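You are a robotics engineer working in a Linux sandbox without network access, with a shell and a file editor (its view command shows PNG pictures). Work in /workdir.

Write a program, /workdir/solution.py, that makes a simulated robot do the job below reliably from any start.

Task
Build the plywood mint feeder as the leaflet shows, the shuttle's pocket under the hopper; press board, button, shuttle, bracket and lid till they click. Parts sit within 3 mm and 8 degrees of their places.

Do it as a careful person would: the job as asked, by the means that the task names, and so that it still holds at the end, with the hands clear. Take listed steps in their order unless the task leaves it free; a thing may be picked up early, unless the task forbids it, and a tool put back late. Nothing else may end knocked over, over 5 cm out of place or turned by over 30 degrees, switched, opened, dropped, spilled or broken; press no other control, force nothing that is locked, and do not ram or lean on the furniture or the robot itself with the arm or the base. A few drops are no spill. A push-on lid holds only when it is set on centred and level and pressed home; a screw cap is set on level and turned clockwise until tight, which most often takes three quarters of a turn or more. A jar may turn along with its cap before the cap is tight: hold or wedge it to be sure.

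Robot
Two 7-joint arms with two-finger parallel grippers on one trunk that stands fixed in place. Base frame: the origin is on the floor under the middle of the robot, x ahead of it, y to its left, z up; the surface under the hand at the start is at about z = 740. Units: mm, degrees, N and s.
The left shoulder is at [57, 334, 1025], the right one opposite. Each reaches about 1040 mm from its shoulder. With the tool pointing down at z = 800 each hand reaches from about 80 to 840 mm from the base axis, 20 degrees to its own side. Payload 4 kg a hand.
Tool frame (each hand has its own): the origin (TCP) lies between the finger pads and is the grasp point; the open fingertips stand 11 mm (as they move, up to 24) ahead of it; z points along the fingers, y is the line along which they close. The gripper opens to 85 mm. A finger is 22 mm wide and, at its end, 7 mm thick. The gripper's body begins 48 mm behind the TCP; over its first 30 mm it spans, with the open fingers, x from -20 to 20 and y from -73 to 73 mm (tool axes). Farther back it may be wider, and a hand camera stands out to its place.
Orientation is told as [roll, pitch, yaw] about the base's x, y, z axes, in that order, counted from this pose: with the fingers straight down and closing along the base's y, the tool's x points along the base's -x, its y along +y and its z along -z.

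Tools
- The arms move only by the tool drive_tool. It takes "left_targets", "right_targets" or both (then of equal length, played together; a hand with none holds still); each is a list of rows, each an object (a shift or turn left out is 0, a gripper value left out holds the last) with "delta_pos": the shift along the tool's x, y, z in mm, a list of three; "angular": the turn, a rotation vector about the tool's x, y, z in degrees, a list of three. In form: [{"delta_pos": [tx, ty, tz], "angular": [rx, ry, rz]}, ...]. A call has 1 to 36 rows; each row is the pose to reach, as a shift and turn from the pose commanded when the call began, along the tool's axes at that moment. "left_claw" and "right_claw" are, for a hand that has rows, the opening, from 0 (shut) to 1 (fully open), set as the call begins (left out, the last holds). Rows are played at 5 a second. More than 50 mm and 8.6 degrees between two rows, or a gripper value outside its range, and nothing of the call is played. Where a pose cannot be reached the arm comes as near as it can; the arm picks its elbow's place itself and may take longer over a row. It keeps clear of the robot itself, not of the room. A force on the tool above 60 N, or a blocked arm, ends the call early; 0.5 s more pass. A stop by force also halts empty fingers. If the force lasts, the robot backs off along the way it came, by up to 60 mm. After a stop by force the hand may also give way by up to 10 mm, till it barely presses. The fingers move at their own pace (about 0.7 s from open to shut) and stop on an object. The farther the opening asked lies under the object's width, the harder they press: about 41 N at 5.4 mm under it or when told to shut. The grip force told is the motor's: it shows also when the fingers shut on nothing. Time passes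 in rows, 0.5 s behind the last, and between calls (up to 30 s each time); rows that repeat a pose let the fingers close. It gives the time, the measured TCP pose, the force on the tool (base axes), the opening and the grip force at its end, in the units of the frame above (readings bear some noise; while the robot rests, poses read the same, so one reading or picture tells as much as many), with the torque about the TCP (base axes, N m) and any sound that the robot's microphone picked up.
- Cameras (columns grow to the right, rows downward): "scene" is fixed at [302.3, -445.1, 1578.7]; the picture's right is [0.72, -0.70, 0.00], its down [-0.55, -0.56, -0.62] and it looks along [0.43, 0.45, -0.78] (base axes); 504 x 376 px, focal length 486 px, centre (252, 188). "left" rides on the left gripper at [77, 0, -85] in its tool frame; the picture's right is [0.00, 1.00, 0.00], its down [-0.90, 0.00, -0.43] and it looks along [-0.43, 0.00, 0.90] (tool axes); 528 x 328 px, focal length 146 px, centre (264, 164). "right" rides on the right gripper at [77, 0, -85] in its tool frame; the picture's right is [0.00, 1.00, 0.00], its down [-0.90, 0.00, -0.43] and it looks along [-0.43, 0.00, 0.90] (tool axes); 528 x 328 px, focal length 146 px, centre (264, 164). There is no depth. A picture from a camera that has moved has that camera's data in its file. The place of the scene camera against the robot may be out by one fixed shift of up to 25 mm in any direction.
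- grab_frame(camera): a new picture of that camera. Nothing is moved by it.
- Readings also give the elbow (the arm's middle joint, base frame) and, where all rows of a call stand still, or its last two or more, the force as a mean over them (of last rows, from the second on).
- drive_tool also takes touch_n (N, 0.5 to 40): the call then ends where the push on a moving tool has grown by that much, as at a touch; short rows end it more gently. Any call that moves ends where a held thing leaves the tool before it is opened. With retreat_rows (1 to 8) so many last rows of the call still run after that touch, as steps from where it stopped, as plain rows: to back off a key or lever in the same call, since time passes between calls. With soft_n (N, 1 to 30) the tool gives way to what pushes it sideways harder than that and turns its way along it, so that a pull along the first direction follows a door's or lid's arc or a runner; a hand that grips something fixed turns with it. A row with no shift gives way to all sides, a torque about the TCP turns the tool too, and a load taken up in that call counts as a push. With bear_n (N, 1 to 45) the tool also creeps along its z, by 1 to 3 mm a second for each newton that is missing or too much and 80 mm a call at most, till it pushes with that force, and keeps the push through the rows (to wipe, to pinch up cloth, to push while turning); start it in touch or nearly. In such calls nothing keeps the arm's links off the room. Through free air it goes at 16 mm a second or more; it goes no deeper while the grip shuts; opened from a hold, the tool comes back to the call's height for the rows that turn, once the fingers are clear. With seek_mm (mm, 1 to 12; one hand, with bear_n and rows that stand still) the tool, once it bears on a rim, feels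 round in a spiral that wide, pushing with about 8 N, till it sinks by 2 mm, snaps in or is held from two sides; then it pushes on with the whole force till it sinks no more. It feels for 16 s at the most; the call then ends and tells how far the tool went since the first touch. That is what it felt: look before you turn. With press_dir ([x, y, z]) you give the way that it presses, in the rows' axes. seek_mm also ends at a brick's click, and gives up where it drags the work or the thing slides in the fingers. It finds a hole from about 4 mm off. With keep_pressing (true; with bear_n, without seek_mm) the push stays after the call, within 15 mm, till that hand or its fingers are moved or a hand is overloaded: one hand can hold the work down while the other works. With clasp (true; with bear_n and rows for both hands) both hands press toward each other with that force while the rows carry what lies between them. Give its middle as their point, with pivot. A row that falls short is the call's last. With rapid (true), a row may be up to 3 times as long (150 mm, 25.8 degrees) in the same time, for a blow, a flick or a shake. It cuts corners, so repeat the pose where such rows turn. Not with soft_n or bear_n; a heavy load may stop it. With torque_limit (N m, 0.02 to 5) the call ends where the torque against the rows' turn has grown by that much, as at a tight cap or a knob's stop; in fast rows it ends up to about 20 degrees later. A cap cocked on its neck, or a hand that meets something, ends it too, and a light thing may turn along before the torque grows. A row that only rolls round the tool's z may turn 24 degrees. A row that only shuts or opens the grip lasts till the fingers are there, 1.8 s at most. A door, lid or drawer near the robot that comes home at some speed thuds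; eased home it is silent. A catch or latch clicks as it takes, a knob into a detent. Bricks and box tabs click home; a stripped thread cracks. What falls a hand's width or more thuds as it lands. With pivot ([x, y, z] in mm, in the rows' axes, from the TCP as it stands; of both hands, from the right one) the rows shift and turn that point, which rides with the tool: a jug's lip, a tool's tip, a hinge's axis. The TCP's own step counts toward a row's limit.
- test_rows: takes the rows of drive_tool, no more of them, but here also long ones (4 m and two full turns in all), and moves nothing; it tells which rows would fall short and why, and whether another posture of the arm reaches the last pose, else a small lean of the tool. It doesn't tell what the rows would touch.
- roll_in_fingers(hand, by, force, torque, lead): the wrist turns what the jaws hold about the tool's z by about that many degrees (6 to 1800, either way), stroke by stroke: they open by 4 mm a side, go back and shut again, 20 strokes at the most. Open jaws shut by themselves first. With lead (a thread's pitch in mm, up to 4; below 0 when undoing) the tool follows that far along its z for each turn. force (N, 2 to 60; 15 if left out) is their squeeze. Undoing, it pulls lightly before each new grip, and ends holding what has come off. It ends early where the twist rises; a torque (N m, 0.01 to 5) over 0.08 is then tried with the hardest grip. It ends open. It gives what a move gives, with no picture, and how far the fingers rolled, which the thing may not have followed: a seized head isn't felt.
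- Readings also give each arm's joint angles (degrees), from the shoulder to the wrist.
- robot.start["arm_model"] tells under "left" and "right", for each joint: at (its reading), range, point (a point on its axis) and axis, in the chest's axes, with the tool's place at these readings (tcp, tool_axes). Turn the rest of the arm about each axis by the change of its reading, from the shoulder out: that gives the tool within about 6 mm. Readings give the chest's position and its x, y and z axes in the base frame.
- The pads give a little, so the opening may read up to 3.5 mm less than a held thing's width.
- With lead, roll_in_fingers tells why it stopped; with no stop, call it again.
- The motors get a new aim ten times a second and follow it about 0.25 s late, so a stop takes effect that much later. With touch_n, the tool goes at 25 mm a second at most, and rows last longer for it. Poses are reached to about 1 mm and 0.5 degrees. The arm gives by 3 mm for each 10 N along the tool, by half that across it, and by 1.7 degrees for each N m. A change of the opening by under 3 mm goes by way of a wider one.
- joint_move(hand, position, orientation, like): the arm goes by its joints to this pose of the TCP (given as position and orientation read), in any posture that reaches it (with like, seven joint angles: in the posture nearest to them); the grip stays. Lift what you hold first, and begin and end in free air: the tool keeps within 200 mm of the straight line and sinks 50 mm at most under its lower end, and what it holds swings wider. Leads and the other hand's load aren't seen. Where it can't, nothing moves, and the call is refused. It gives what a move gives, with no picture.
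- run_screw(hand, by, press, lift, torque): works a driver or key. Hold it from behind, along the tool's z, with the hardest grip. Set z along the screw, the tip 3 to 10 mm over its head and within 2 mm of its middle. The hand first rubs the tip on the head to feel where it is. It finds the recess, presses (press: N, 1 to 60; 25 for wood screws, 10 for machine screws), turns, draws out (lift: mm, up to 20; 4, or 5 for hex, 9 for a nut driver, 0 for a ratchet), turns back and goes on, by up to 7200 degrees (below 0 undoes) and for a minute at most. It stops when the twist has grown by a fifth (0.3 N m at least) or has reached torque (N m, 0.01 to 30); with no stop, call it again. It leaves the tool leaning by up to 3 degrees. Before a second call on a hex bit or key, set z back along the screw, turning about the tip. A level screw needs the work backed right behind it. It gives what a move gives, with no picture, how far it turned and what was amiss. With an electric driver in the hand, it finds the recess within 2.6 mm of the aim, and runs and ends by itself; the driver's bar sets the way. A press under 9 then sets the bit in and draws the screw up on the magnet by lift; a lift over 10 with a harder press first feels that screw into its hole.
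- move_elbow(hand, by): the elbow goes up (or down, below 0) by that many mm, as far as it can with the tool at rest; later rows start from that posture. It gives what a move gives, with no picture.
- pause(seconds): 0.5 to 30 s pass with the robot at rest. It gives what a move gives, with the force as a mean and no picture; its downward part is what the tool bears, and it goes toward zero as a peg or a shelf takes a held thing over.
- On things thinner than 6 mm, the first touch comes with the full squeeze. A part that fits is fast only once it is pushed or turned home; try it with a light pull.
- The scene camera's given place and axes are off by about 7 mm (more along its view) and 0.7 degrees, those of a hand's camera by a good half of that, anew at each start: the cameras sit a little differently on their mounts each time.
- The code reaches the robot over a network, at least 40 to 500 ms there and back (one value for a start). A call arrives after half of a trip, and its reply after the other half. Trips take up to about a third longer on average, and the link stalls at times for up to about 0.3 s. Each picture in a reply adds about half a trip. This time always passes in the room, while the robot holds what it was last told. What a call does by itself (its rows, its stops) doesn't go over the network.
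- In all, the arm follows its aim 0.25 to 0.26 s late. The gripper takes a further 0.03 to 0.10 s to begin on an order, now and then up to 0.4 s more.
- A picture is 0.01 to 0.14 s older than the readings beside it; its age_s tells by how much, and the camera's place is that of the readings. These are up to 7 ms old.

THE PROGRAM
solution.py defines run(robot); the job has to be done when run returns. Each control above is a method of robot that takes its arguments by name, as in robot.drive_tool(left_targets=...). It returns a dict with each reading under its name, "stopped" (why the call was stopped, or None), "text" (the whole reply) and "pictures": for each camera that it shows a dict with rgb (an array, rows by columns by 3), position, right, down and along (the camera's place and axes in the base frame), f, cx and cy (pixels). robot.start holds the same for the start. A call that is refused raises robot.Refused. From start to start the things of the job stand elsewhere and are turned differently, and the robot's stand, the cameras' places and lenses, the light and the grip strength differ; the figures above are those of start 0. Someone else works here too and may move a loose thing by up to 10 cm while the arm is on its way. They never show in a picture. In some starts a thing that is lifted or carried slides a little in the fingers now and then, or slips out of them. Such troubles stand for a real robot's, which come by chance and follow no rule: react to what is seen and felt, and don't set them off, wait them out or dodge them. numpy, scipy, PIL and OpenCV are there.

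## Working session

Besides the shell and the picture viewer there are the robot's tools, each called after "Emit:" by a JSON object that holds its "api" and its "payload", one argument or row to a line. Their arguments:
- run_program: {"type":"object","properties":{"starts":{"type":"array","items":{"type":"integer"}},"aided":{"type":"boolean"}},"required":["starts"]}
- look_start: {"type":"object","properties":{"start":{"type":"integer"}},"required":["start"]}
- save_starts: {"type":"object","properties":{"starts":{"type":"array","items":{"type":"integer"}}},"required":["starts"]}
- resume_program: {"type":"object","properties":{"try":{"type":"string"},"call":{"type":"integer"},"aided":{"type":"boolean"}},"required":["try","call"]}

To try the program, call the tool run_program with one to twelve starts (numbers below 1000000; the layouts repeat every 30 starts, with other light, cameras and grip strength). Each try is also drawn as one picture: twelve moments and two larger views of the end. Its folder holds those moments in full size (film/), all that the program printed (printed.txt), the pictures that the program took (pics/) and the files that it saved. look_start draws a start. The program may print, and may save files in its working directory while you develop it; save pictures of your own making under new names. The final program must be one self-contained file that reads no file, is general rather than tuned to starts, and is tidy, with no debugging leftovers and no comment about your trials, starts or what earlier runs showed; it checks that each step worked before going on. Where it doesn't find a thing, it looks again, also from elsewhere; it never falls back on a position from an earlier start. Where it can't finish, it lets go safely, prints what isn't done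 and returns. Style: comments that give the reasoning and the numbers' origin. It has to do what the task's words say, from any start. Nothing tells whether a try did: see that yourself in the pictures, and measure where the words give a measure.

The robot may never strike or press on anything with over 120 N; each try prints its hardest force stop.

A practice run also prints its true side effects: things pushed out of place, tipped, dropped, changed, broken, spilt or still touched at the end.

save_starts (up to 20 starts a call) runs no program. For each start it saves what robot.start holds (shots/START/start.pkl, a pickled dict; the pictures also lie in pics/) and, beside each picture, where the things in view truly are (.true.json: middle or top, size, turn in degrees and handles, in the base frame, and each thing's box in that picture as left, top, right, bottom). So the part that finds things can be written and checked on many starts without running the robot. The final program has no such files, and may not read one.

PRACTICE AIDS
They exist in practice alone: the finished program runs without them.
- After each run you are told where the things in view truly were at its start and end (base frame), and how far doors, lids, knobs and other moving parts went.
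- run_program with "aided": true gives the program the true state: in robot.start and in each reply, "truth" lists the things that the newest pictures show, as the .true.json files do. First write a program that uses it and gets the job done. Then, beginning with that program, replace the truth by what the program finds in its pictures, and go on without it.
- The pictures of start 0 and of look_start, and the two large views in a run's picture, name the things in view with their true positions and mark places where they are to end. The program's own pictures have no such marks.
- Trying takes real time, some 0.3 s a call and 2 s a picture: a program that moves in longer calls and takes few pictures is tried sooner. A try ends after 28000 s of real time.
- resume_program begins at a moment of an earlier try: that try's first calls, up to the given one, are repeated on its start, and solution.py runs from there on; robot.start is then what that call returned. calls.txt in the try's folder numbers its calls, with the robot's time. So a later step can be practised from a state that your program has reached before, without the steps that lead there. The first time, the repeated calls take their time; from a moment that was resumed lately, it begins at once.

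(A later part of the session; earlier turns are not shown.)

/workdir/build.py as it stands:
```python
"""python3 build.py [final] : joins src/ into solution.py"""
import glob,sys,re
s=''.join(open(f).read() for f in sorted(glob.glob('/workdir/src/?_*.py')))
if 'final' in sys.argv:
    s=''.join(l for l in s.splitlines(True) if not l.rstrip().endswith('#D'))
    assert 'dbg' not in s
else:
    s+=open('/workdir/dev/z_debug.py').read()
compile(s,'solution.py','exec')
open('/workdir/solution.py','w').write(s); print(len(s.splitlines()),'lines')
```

```bash
cd /workdir && cat dev/z_debug.py dev/lib.py dev/mk.sh dev/sheet.py; ls runs | tail -40; ls shots; cat /tmp/leaflet* 2>/dev/null | head -5
```

```text
# ---- debug helpers (development builds only) ----
import pickle as _pickle, atexit as _atexit
np.set_printoptions(precision=1, suppress=True, linewidth=220)
_D = dict(n=0, clock=0.0, calls=0, log=open("log.txt", "w"), job=None)
def dbg(text):
    print(f"[{_D['clock']:.0f}/{_D['calls']}] {text}", file=_D["log"], flush=True)
def dbg_start(job):
    _D["job"] = job
def dbg_extra(reply):
    if not reply: return ""
    known = ("clock", "left", "right", "chest", "text", "pictures", "truth", "arm_model")
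    more = {k: v for k, v in reply.items() if not k.startswith(known) and v}
    lines = [l for l in reply["text"].split("\n") if not l.startswith(known) and not l.startswith(tuple(more))]
    return f"{more} {lines or ''}" if more or lines else ""
def dbg_call(control, reply):
    _D["calls"] += 1
    _D["clock"] = reply.get("clock", _D["clock"])
    if control != "drive_tool" and reply.get("heard"): dbg(f"    {control} heard {reply['heard']}")
    if reply.get("truth"): _D["truth"] = reply["truth"]
def dbg_reply(arm, reply, options, aim):
    miss = gap(arm.pose, aim)
    if "bear_n" not in options and (miss[0] > 7.5 or miss[1] > 2):
        dbg(f"    miss {arm.side} {(arm.pose - aim)[:3, 3]} {miss[1]:.1f} {options}")
    if "bear_n" not in options and dbg_extra(reply):
        dbg(f"    reply {arm.side} {options} F {arm.force} {dbg_extra(reply)}")
def dbg_view(job, view, tag, scene, others):
    _D["n"] += 1
    im = cv2.resize(np.clip(view.rgb[:, :, ::-1], 0, 255).astype("u1"), None, fx=2, fy=2, interpolation=cv2.INTER_CUBIC).copy()
    for i, (sh, T) in enumerate(scene):
        P, a, off, cl = view.edges(sh, T, scene[:i] + scene[i + 1:] + list(others), 2)
        for p, o, c in zip(view.project(P), off, cl):
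            cv2.circle(im, tuple(((p + .5) * 2).astype(int)), 0, (255, 255, 0) if c * np.exp(-o * o) > .4 else (255, 0, 255), -1)
    cv2.putText(im, f"{_D['n']} {tag} t={_D['clock']:.0f}", (270, 20), 0, 0.6, (0, 255, 255), 1)
    cv2.imwrite(f"v{_D['n']:03d}_{tag}.jpg", im, [1, 92])
    _pickle.dump(dict(rgb=np.float16(view.rgb), stated=view.stated, error=view.lens.error, tool=view.tool, focal=view.focal, middle=view.middle,
                      opening=[round(a.opening) for a in job.arms if a.lens is view.lens][0],
                      things=[(t.kind.name, t.pose, t.seat) for t in job.things], truth=_D.get('truth'), poses=[T for _, T in scene],
                      lenses=[(a.lens.error, a.lens.mat) for a in job.arms]), open(f"v{_D['n']:03d}_{tag}.pkl", "wb"))
    _D["log"].write(f"(v{_D['n']})")
def dbg_restore(robot, path):
    d = _pickle.load(open(path, "rb"))
    robot.start["pictures"] = {s: robot.grab_frame(camera=s)["pictures"][s] for s in ("left", "right")}
    job = Job(robot)
    kinds = {k.name: k for k in (*SEARCH_ORDER, LEAFLET)}
    for name, pose, seat in d["things"]:
        t = next(t for t in job.kit if t.kind.name == name and t.lost); t.pose, t.seat, t.lost = pose, seat, False
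        if t.kind is BASE: job.base = t
    job.area = (MAP_X > 285) & (MAP_X < 1010) & (np.abs(MAP_Y) < 600)
    for arm, (error, mat) in zip(job.arms, d.get("lenses", [(d["error"], None)] * 2)):
        arm.lens.error, arm.lens.mat = error, mat
    return job
def dbg_truth(job, side, names):
    for t in job.robot.grab_frame(camera=side).get("truth", []):
        if any(n in t["name"] for n in names): print("   ", {k: v for k, v in t.items() if k not in ("box", "size")})
_NAMES = {'feeder base': BASE, 'micro servo': SERVO, 'catch cup': CUP, 'feeder wall': WALL, 'feeder deck': DECK, 'hopper tube': TUBE, 'feeder controller board': BOARD,
          'feed button': BUTTON, 'mint shuttle': SHUTTLE, 'hopper bracket': BRACKET, 'hopper lid': LID}
def dbg_off(kind, pose, axes=np.eye(3)):
    """truth minus belief"""
    ts = [t for t in _D.get("truth") or [] if _NAMES.get(t["name"]) is kind]
    if not ts or pose is None: return ""
    c = apply(pose, kind.shape.centre); t = min(ts, key=lambda t: np.linalg.norm(t["centre"] - c))
    dy = wrap((t["yaw"] - heading(pose)) * kind.folds) / max(kind.folds, 1)
    return f"<T {(t['centre'] - c) @ axes} y{dy:.0f} t{t['tilt']}/{lean(pose):.0f}>"
def dbg_grip(job, arm, view, poses, before, after):
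    shape, R = arm.held.kind.shape, view.tool[:3, :3]
    tag = "hover" if arm.seen is not None and np.allclose(poses[0], view.tool @ arm.seen) else "taken"
    dbg(f"  grip {tag} {arm.held.kind.name} o {arm.opening} {before:.2f} {after:.2f} {(apply(poses[1], shape.centre) - apply(poses[0], shape.centre)) @ R} {rotvec(poses[1] @ inv(poses[0])) @ R} {dbg_off(arm.held.kind, view.tool @ arm.grip, R)}")
    dbg_view(job, view, tag, [(shape, poses[0])], bodies(job.others(arm.held)))
def dbg_final(job):
    truth = {}
    for cam in ("left", "right", "scene"):
        for t in job.arms[0].robot.grab_frame(camera=cam).get("truth", []): truth[t["name"], tuple(t["centre"])] = t
    _D["truth"] = list(truth.values())
    dbg("FINAL base " + dbg_off(BASE, job.base.pose))
    for step in job.steps:
        dbg(f"FINAL {step.kind.name} {step.part is not None} {dbg_off(step.kind, job.base.pose @ step.seat, job.base.pose[:3, :3])}")
import pickle,json,time,os,sys,glob
def _src(parts):
    s=''.join(open(f'/workdir/src/{p}.py').read() for p in parts)
    return s
exec(_src(sorted(os.path.basename(f)[:-3] for f in glob.glob('/workdir/src/?_*.py'))))
np.set_printoptions(precision=2,suppress=True,linewidth=200)
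def load(run):
    lens={'left':Lens(),'right':Lens()}; out=[]
    for l in pickle.load(open(f'/workdir/runs/{run}/log.pkl','rb')):
        if l['cam']=='scene' or l['tag'].startswith('hand'): continue
        T=np.eye(4); T[:3,3],T[:3,:3]=l['pose']
        v=View(l['pic'],lens[l['cam']],T,l['open']); v.tag=l['tag']; v.side=l['cam']; v.truth=l['truth']; v.raw=l['pic']['rgb']; out.append(v)
    return out
def draw(v,scene,s=2,centre=None,half=60,tag=''):
    im=cv2.resize(np.clip(v.rgb[:,:,::-1],0,255).astype('u1'),None,fx=s,fy=s,interpolation=cv2.INTER_CUBIC).copy()
    for i,(sh,T) in enumerate(scene):
        P,a,off,cl=v.edges(sh,T,scene[:i]+scene[i+1:],2)
        for p,o,c in zip(v.project(P),off,cl): cv2.circle(im,tuple(((p+.5)*s).astype(int)),0,(255,255,0) if c*np.exp(-o*o)>.4 else (255,0,255),-1)
    if centre is not None:
        c=(np.clip(v.project(np.array(centre)),0,v.size)*s).astype(int); b=int(half*s); im=cv2.copyMakeBorder(im,b,b,b,b,0)[c[1]:c[1]+2*b,c[0]:c[0]+2*b]
    im=np.ascontiguousarray(im); cv2.putText(im,tag or getattr(v,'tag',''),(3,12),0,0.45,(0,255,255),1)
    return im
def grid(ims,n):
    ims=list(ims)
    while len(ims)%n: ims.append(ims[0]*0)
    return np.vstack([np.hstack(ims[i:i+n]) for i in range(0,len(ims),n)])
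NAMES={'feeder base':BASE,'micro servo':SERVO,'catch cup':CUP,'feeder wall':WALL,'feeder deck':DECK,'hopper tube':TUBE,'feeder controller board':BOARD,'feed button':BUTTON,'mint shuttle':SHUTTLE,'hopper bracket':BRACKET,'hopper lid':LID,'feeder leaflet':LEAFLET}
def truth_pose(t,sign=-1):
    k=NAMES[t['name']]
    return shift(*t['centre'])@turn(z=t['yaw'])@turn(y=sign*t['tilt'])@shift(*-k.shape.centre)
KINDS={k.name:k for k in(LEAFLET,BASE,DECK,WALL,RACK,BOARD,STAND,CUP,TUBE,SHUTTLE,BRACKET,BUTTON,LID,SERVO,PAD)}
def load_view(run,n):
    d=pickle.load(open(glob.glob(f'/workdir/runs/{run}/v{n:03d}_*.pkl')[0],'rb'))
    v=View.__new__(View); v.lens=Lens(); v.lens.error=d['error']; v.tool=d['tool']; v.stated=d['stated']; v.hand=(hand_shape(int(np.clip(d['opening'],0,85))),d['tool'])
    v.focal,v.middle=d['focal'],d['middle']; v.rgb=np.float32(d['rgb']); v.size=np.array(v.rgb.shape[1::-1]); v.claims={}
    v.things=[]
    for name,pose,seat in d['things']:
        t=Thing(KINDS[name]); t.pose,t.seat,t.lost=pose,seat,False; v.things.append(t)
    v.truth=d['truth']; v.poses=d['poses']; v.tag=f'{run}:{n}'; v.d=d
    return v
def dummy_arms(s=0):
    class R: pass
    r=R(); r.start=pickle.load(open(f'/workdir/shots/{s}/start.pkl','rb')); return [Arm(r,'left'),Arm(r,'right')]
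AREA=(MAP_X>285)&(MAP_X<1010)&(np.abs(MAP_Y)<600)
def last_view(run): return int(sorted(glob.glob(f'/workdir/runs/{run}/v*.pkl'))[-1].split('/v')[-1][:3])
def top_map(things,path='/tmp/a.png',extra=()):
    h=height_map(things); im=cv2.applyColorMap(np.uint8(np.clip((h-TABLE)*2+(h>TABLE+.5)*60,0,255)),cv2.COLORMAP_TURBO)[::-1,::-1]
    im=cv2.resize(im,None,fx=2,fy=2,interpolation=0)
    for t in things: cv2.putText(im,t.kind.name[:7],(int((760-t.middle[1])/2),int((1160-t.middle[0])/2)),0,.35,(255,255,255),1)
    return im
#!/bin/bash
# mk.sh x.py : development build with another run()
cd /workdir && python3 build.py && cat dev/$1 >> solution.py
import sys,cv2,numpy as np,glob
# sheet.py run cols x0 y0 x1 y1 scale ids...
run=sys.argv[1]; n=int(sys.argv[2]); x0,y0,x1,y1=map(int,sys.argv[3:7]); s=float(sys.argv[7]); ims=[]
for k in sys.argv[8:]:
    r,k=(k.split(':') if ':' in k else (run,k))
    f=glob.glob(f'/workdir/runs/{r}/v{int(k):03d}_*.jpg')[0]
    im=cv2.resize(cv2.imread(f)[y0:y1,x0:x1],None,fx=s,fy=s,interpolation=cv2.INTER_AREA if s<1 else cv2.INTER_CUBIC); cv2.putText(im,f.split('/')[-1][:-4],(3,14),0,.5,(0,255,255),1); ims.append(im)
while len(ims)%n: ims.append(ims[0]*0)
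cv2.imwrite('/tmp/a.png',np.vstack([np.hstack(ims[i:i+n]) for i in range(0,len(ims),n)]))
007_start2
008_start0
008_start13
008_start16
008_start2
008_start5
008_start9
009_start0
009_start1
009_start10
009_start13
009_start16
009_start19
009_start5
009_start9
010_start10
010_start2
011_start10
011_start2
012_start10
013_start10
014_start10
015_start0
015_start1
015_start2
015_start3
015_start4
015_start5
016_start11
016_start12
016_start13
016_start14
016_start15
016_start16
016_start17
016_start18
016_start6
016_start7
016_start8
016_start9
0
1
10
11
12
13
14
15
16
17
18
19
2
3
4
5
6
7
8
9
```

View /workdir/runs/016_start7/film.png

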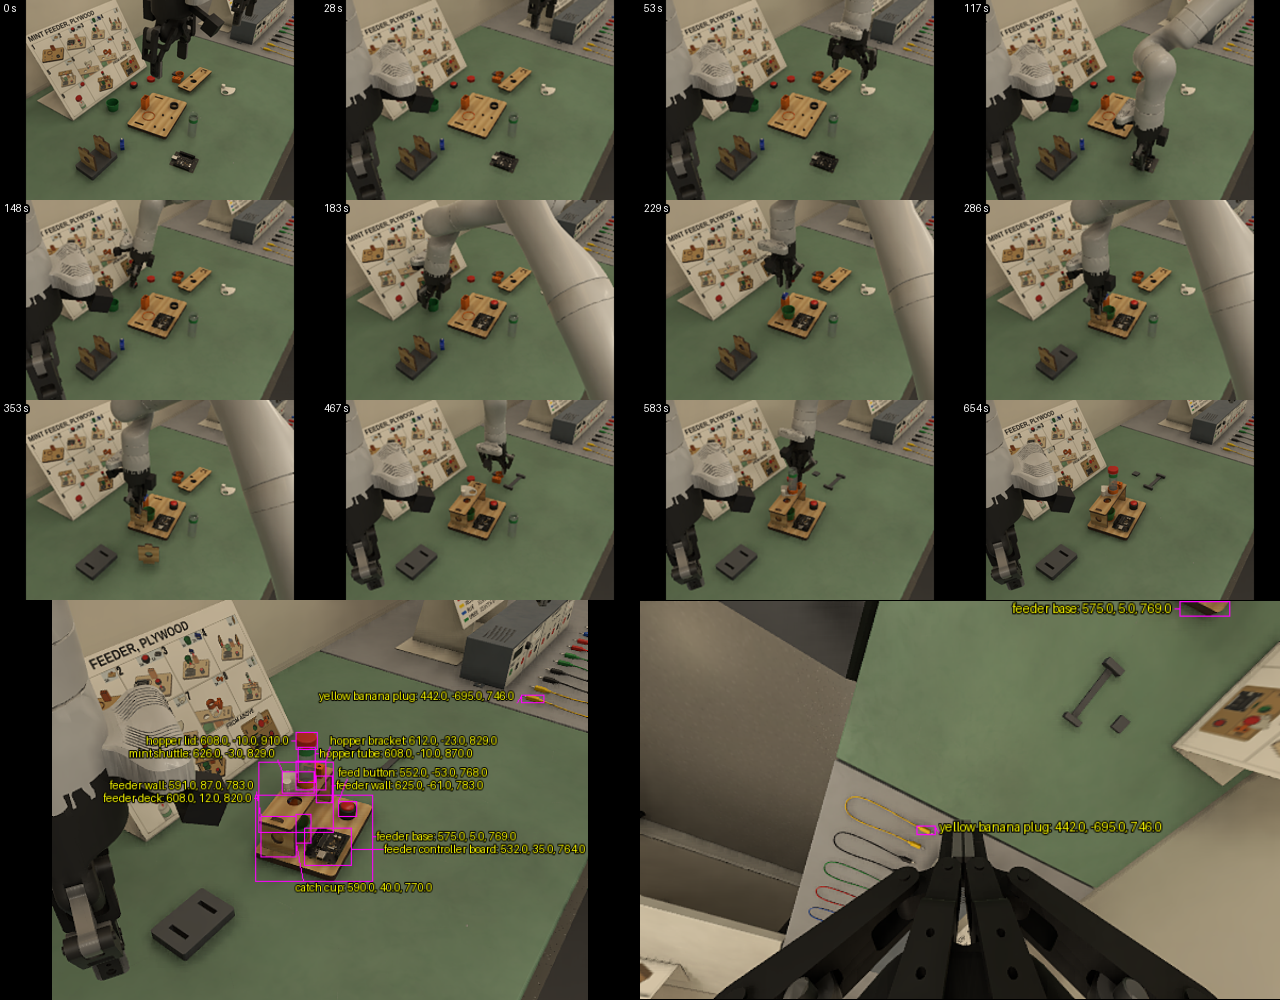

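```bash
cd /workdir && cut -c1-230 runs/016_start7/log.txt | tail -75; ls runs/016_start7 | grep -v '^v' 
```

```text
(v48)[440/256] take shuttle right tilt -15 good True askew False off [0.6 0.6 0.3]
[441/258]   grip taken shuttle o 14.9 0.39 0.44 [-0.7 -0.3 -0. ] [-0.9 -0.8  1.1] <T [-1.   0.7  0. ] y-0 t0/0>
(v49)[448/262]   base 0.79 shift [ 0.2 -0.5] turn 0.06 <T [-0.6 -0.5 -0.5] y0 t0/0>
[448/262]   grip hover shuttle o 14.9 0.42 0.33 [ 1.7  0.  -1.1] [-0.  -3.8 -0. ] <T [-0.2  0.4 -0.4] y-0 t0/0>
(v50)[452/265]   settled: [-0.1 -0.4  6.3] [-0.2 -0.4 -0.3] F [-0.2  0.1 -0.1] o 14.9 
[456/266]   5 N: [-0.5  0.5 -0.3] [-0.1 -0.4 -0.3] F [-1.6 -0.9  4.1] o 14.9 {'heard': 'snap'} 
[462/272]   base 0.80 shift [-0.1  0. ] turn 0.01 <T [-0.5 -0.5 -0.5] y0 t0/0>
[462/272]   seated shuttle 0.71 misfit 0.23 [-0.4 -0.2  0.7] [0.5 0.2 0.2] <T [ 0.3 -0.1  0. ] y-1 t0/1> <T [0.1 0.2 0.6] y-1 t0/0>
(v51)(v52)[467/274] confirm bracket [0.7] moved [0.3 0.7] False <T [-0.2 -0.2  0.1] y0 t0/1>
(v53)[470/276] take bracket right tilt -15 good True askew False off [ 0.3  0.2 -0.3]
[471/278]   grip taken bracket o 34.0 0.52 0.72 [-0.4  0.1  0. ] [-0.2  0.8 -0. ] <T [-0.6 -0.2 -0. ] y-0 t0/1>
(v54)[480/282]   base 0.77 shift [-0.3  1. ] turn 0.03 <T [-0.2 -1.5 -0.5] y0 t0/0>
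[480/282]   grip hover bracket o 34.0 0.58 0.63 [-1.2  0.   0.9] [ 0.  -1.2 -0. ] <T [-0.2  0.8 -0.4] y0 t1/1>
(v55)[482/283]   settled: [-0.3  0.1 10.7] [ 0.3 -0.1 -0.1] F [-0.6 -1.2 -0.2] o 34.0 
[486/284]   5 N: [-0.3  1.3  7.1] [ 0.1 -0.2 -0.1] F [ 0.  -0.4  4.7] o 34.0 
[489/287]   base 0.73 shift [ 0.2 -0.2] turn -0.08 <T [-0.4 -1.3 -0.5] y0 t0/0>
[489/287]   grip hover bracket o 34.0 0.58 0.63 [-1.1  0.   0.8] [ 0.  -1.1  0. ] <T [-0.5  0.2  0.1] y0 t1/0>
(v56)[491/289]   settled: [-0.1 -0.  13.5] [0.2 0.3 0. ] F [0.2 0.3 0.1] o 34.0 
[495/290]   5 N: [-0.7  1.1  7.8] [0.3 0.4 0.1] F [ 0.4 -0.4  4.3] o 34.0 
[498/293]   base 0.77 shift [ 0.  -0.2] turn -0.04 <T [-0.4 -1.1 -0.5] y0 t0/0>
[498/293]   grip hover bracket o 34.0 0.59 0.65 [-1.2  0.   0.8] [ 0.  -1.3  0. ] <T [-0.7  0.2 -0.7] y0 t1/0>
(v57)[499/294]   settled: [ 2.   0.  11.3] [-0.1 -0.3  0.1] F [-0.2  1.3 -0.2] o 34.0 
[503/295]   5 N: [ 2.   0.6 -0.6] [ 0.  -0.3  0.2] F [0.  0.1 5. ] o 34.0 {'heard': 'snap'} 
[509/301]   base 0.75 shift [0.  0.1] turn 0.07 <T [-0.4 -1.2 -0.5] y0 t0/0>
[509/301]   seated bracket 0.75 misfit 0.33 [ 0.5  0.7 -0.1] [-0.3  0.2  0.1] <T [-0.4 -0.2 -0.3] y0 t0/0> <T [ 0.5 -0.5 -0.5] y0 t0/0>
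(v58)(v59)[525/304] confirm tube [0.65] moved [0.3 0. ] False <T [-0.1 -0.5 -0.5] y0 t0/0>
(v60)[529/306] take tube right tilt 15 good True askew False off [ 0.5  0.9 -0.4]
[531/308]   grip taken tube o 26.8 0.48 0.65 [-1.5 -0.1  0. ] [ 0.6 -1.6  0.2] <T [-0.3  0.5 -0.4] y0 t0/0>
(v61)[536/311]   base 0.71 shift [-0.6 -0.1] turn 0.34 <T [ 0.2 -1.1 -0.5] y-0 t0/0>
[536/311]   grip hover tube o 26.4 0.17 0.35 [-0.3 -0.   4.4] [-0.   2.4 -0. ] <T [-1.9  0.6  2.6] y0 t1/0>
(v62)[539/314]   settled: [ 0.1 -0.2 16.2] [ 0.1 -0.3  0.1] F [0.  0.1 0. ] o 26.4 
[543/315]   5 N: [0.1 0.8 2.6] [ 0.3 -0.2  0.1] F [-1.1 -0.3  5.1] o 26.4 
[546/318]   base 0.73 shift [ 0.4 -0. ] turn -0.36 <T [-0.2 -1.  -0.5] y0 t0/0>
[546/318]   grip hover tube o 26.4 0.19 0.36 [-0.5 -0.   4.3] [-0.   2.2 -0. ] <T [-2.   0.   2.3] y0 t1/0>
(v63)[550/322]   settled: [ 0.3 -0.1 17. ] [ 0.4  0.2 -0. ] F [ 0.2  1.1 -0.6] o 26.4 
[554/323]   5 N: [-0.5  0.4  2.5] [ 0.5  0.2 -0. ] F [-0.3  0.1  4.4] o 26.4 
[557/326]   base 0.74 shift [ 0.3 -0. ] turn 0.01 <T [-0.5 -1.  -0.5] y0 t0/0>
[557/326]   grip hover tube o 26.4 0.15 0.34 [-0.2 -0.   4.3] [-0.   2.3 -0. ] <T [-1.7  0.7  2.2] y0 t1/0>
(v64)[558/327]   settled: [ 1.3 -0.9 16.7] [ 0.4  0.2 -0. ] F [ 0.2  0.1 -0.2] o 26.4 
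[562/328]   5 N: [ 1.9 -0.4 10.2] [ 0.5  0.1 -0.1] F [-1.7  0.3  4.7] o 26.4 
[565/331]   base 0.77 shift [-0.3 -0.2] turn -0.08 <T [-0.2 -0.8 -0.5] y0 t0/0>
[565/331]   grip hover tube o 26.4 0.36 0.36 [-0.2 -0.   0.3] [-0.  0. -0.] <T [-1.6  1.1 -1.8] y0 t3/0>
(v65)[566/332]   settled: [-1.4  1.5 16.2] [-0.2 -0.   0. ] F [-0.7  0.4 -0.2] o 26.4 
[570/333]   5 N: [-1.1  2.9 -1.5] [ 0.1 -0.1  0. ] F [-0.5  0.1  5.5] o 26.4 
[571/334]     reply right {'right_claw': 0.4094117647058823} F [-0.1  0.8  0.6] {'heard': 'pop'} 
[575/338]   base 0.82 shift [ 0.2 -0. ] turn -0.03 <T [-0.4 -0.8 -0.5] y0 t0/0>
[575/338]   seated tube 0.34 misfit 0.63 [-0.1 -1.8 -1.2] [-1.1 -1.2 -0.6] <T [0.  0.7 1.2] y0 t1/2> <T [-1.4  0.4 -0. ] y0 t1/0>
(v66)(v67)[583/341] prod bracket 4 N [ 0.1 -0.   0.6] [-1.6 -1.   3.4] {'heard': 'snap'} 
[592/345] confirm lid [0.77] moved [0.2 0. ] False <T [ 0.1 -0.3  0.1] y0 t0/0>
(v68)[595/347] take lid right tilt 15 good True askew False off [0.2 0.1 0.1]
[596/349]   grip taken lid o 33.3 0.61 0.71 [0.2 0.2 0. ] [-0.   3.2  0.1] <T [-0.2  1.   0.1] y0 t0/0>
(v69)[601/352]   base 0.75 shift [-0.   0.2] turn -0.13 <T [-0.4 -1.  -0.5] y0 t0/0>
[601/352]   grip hover lid o 33.3 0.62 0.81 [-1.1 -0.   0.8] [0. 2. 0.] <T [0.2 0.7 0.1] y0 t1/0>
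(v70)[606/356]   settled: [ 0.5  0.1 13.5] [-0.2 -0.  -0.4] F [ 0.3 -0.5  0.1] o 33.3 
[609/357]   5 N: [0.3 0.1 0. ] [-0.2 -0.2 -0.4] F [0.  0.2 4.9] o 32.8 {'heard': 'pop'} 
[611/358]   10 N: [ 1.  -0.1 -2.5] [-0.  -0.3 -0.3] F [0.5 0.6 7.4] o 32.8 {'heard': 'snap'} 
[613/359]   18 N: [ 1.8  1.1 -3.3] [ 0.1 -0.8 -0.3] F [ 0.5 -0.6 12.6] o 32.8 
[616/361]     miss right [ -0.7  -1.7 -10.8] 0.7 {}
[619/365]   base 0.83 shift [-0.2  0.1] turn 0.17 <T [-0.2 -1.1 -0.5] y0 t0/0>
[619/365]   seated lid 0.70 misfit 1.16 [-2.8  1.7 -0.5] [-3.4  0.7 -0.4] <T [-0.1 -0.4  0.1] y0 t1/4> <T [-3.2  1.1 -0.4] y0 t1/0>
(v71)(v72)[619/365] TROUBLE the lid does not look right in its place
[634/372] find again lid [0.0, 0.77] (array([606.7,  -8.1, 902.8]), 11, 3) <T [ 0.3 -0.1  0.3] y0 t1/3>
(v73)(v74)(v75)[644/375] prod bracket 4 N [0.1 0.7 0.6] [-0.6 -0.4  3.7] {'heard': 'snap'} 
[653/380] FINAL base <T [-0.2 -1.1 -0.5] y0 t0/0>
[653/380] FINAL board True <T [ 1.   0.3 -0. ] y0 t0/0>
[653/380] FINAL button True <T [0.5 0.3 1.5] y0 t0/0>
[653/380] FINAL cup True <T [ 1.2 -0.  -0. ] y0 t0/0>
[653/380] FINAL servo True <T [0.6 0.8 1. ] y0 t0/0>
[653/380] FINAL wall True <T [ 0.6 -0.6 -0. ] y0 t0/0>
[653/380] FINAL wall True <T [ 0.4 -0.3  0. ] y0 t0/0>
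[653/380] FINAL deck True <T [ 1.5 -0.7 -0. ] y0 t0/0>
[653/380] FINAL shuttle True <T [0.4 0.3 0.6] y0 t0/0>
[653/380] FINAL bracket True <T [ 1.3 -0.5 -0.5] y1 t0/0>
[653/380] FINAL tube True <T [ 1.  -1.6 -0. ] y0 t0/0>
[653/380] FINAL lid True <T [ 1.  -1.6  0.6] y0 t0/0>
calls.txt
film
film.png
log.txt
pics
printed.txt
solution.py
```

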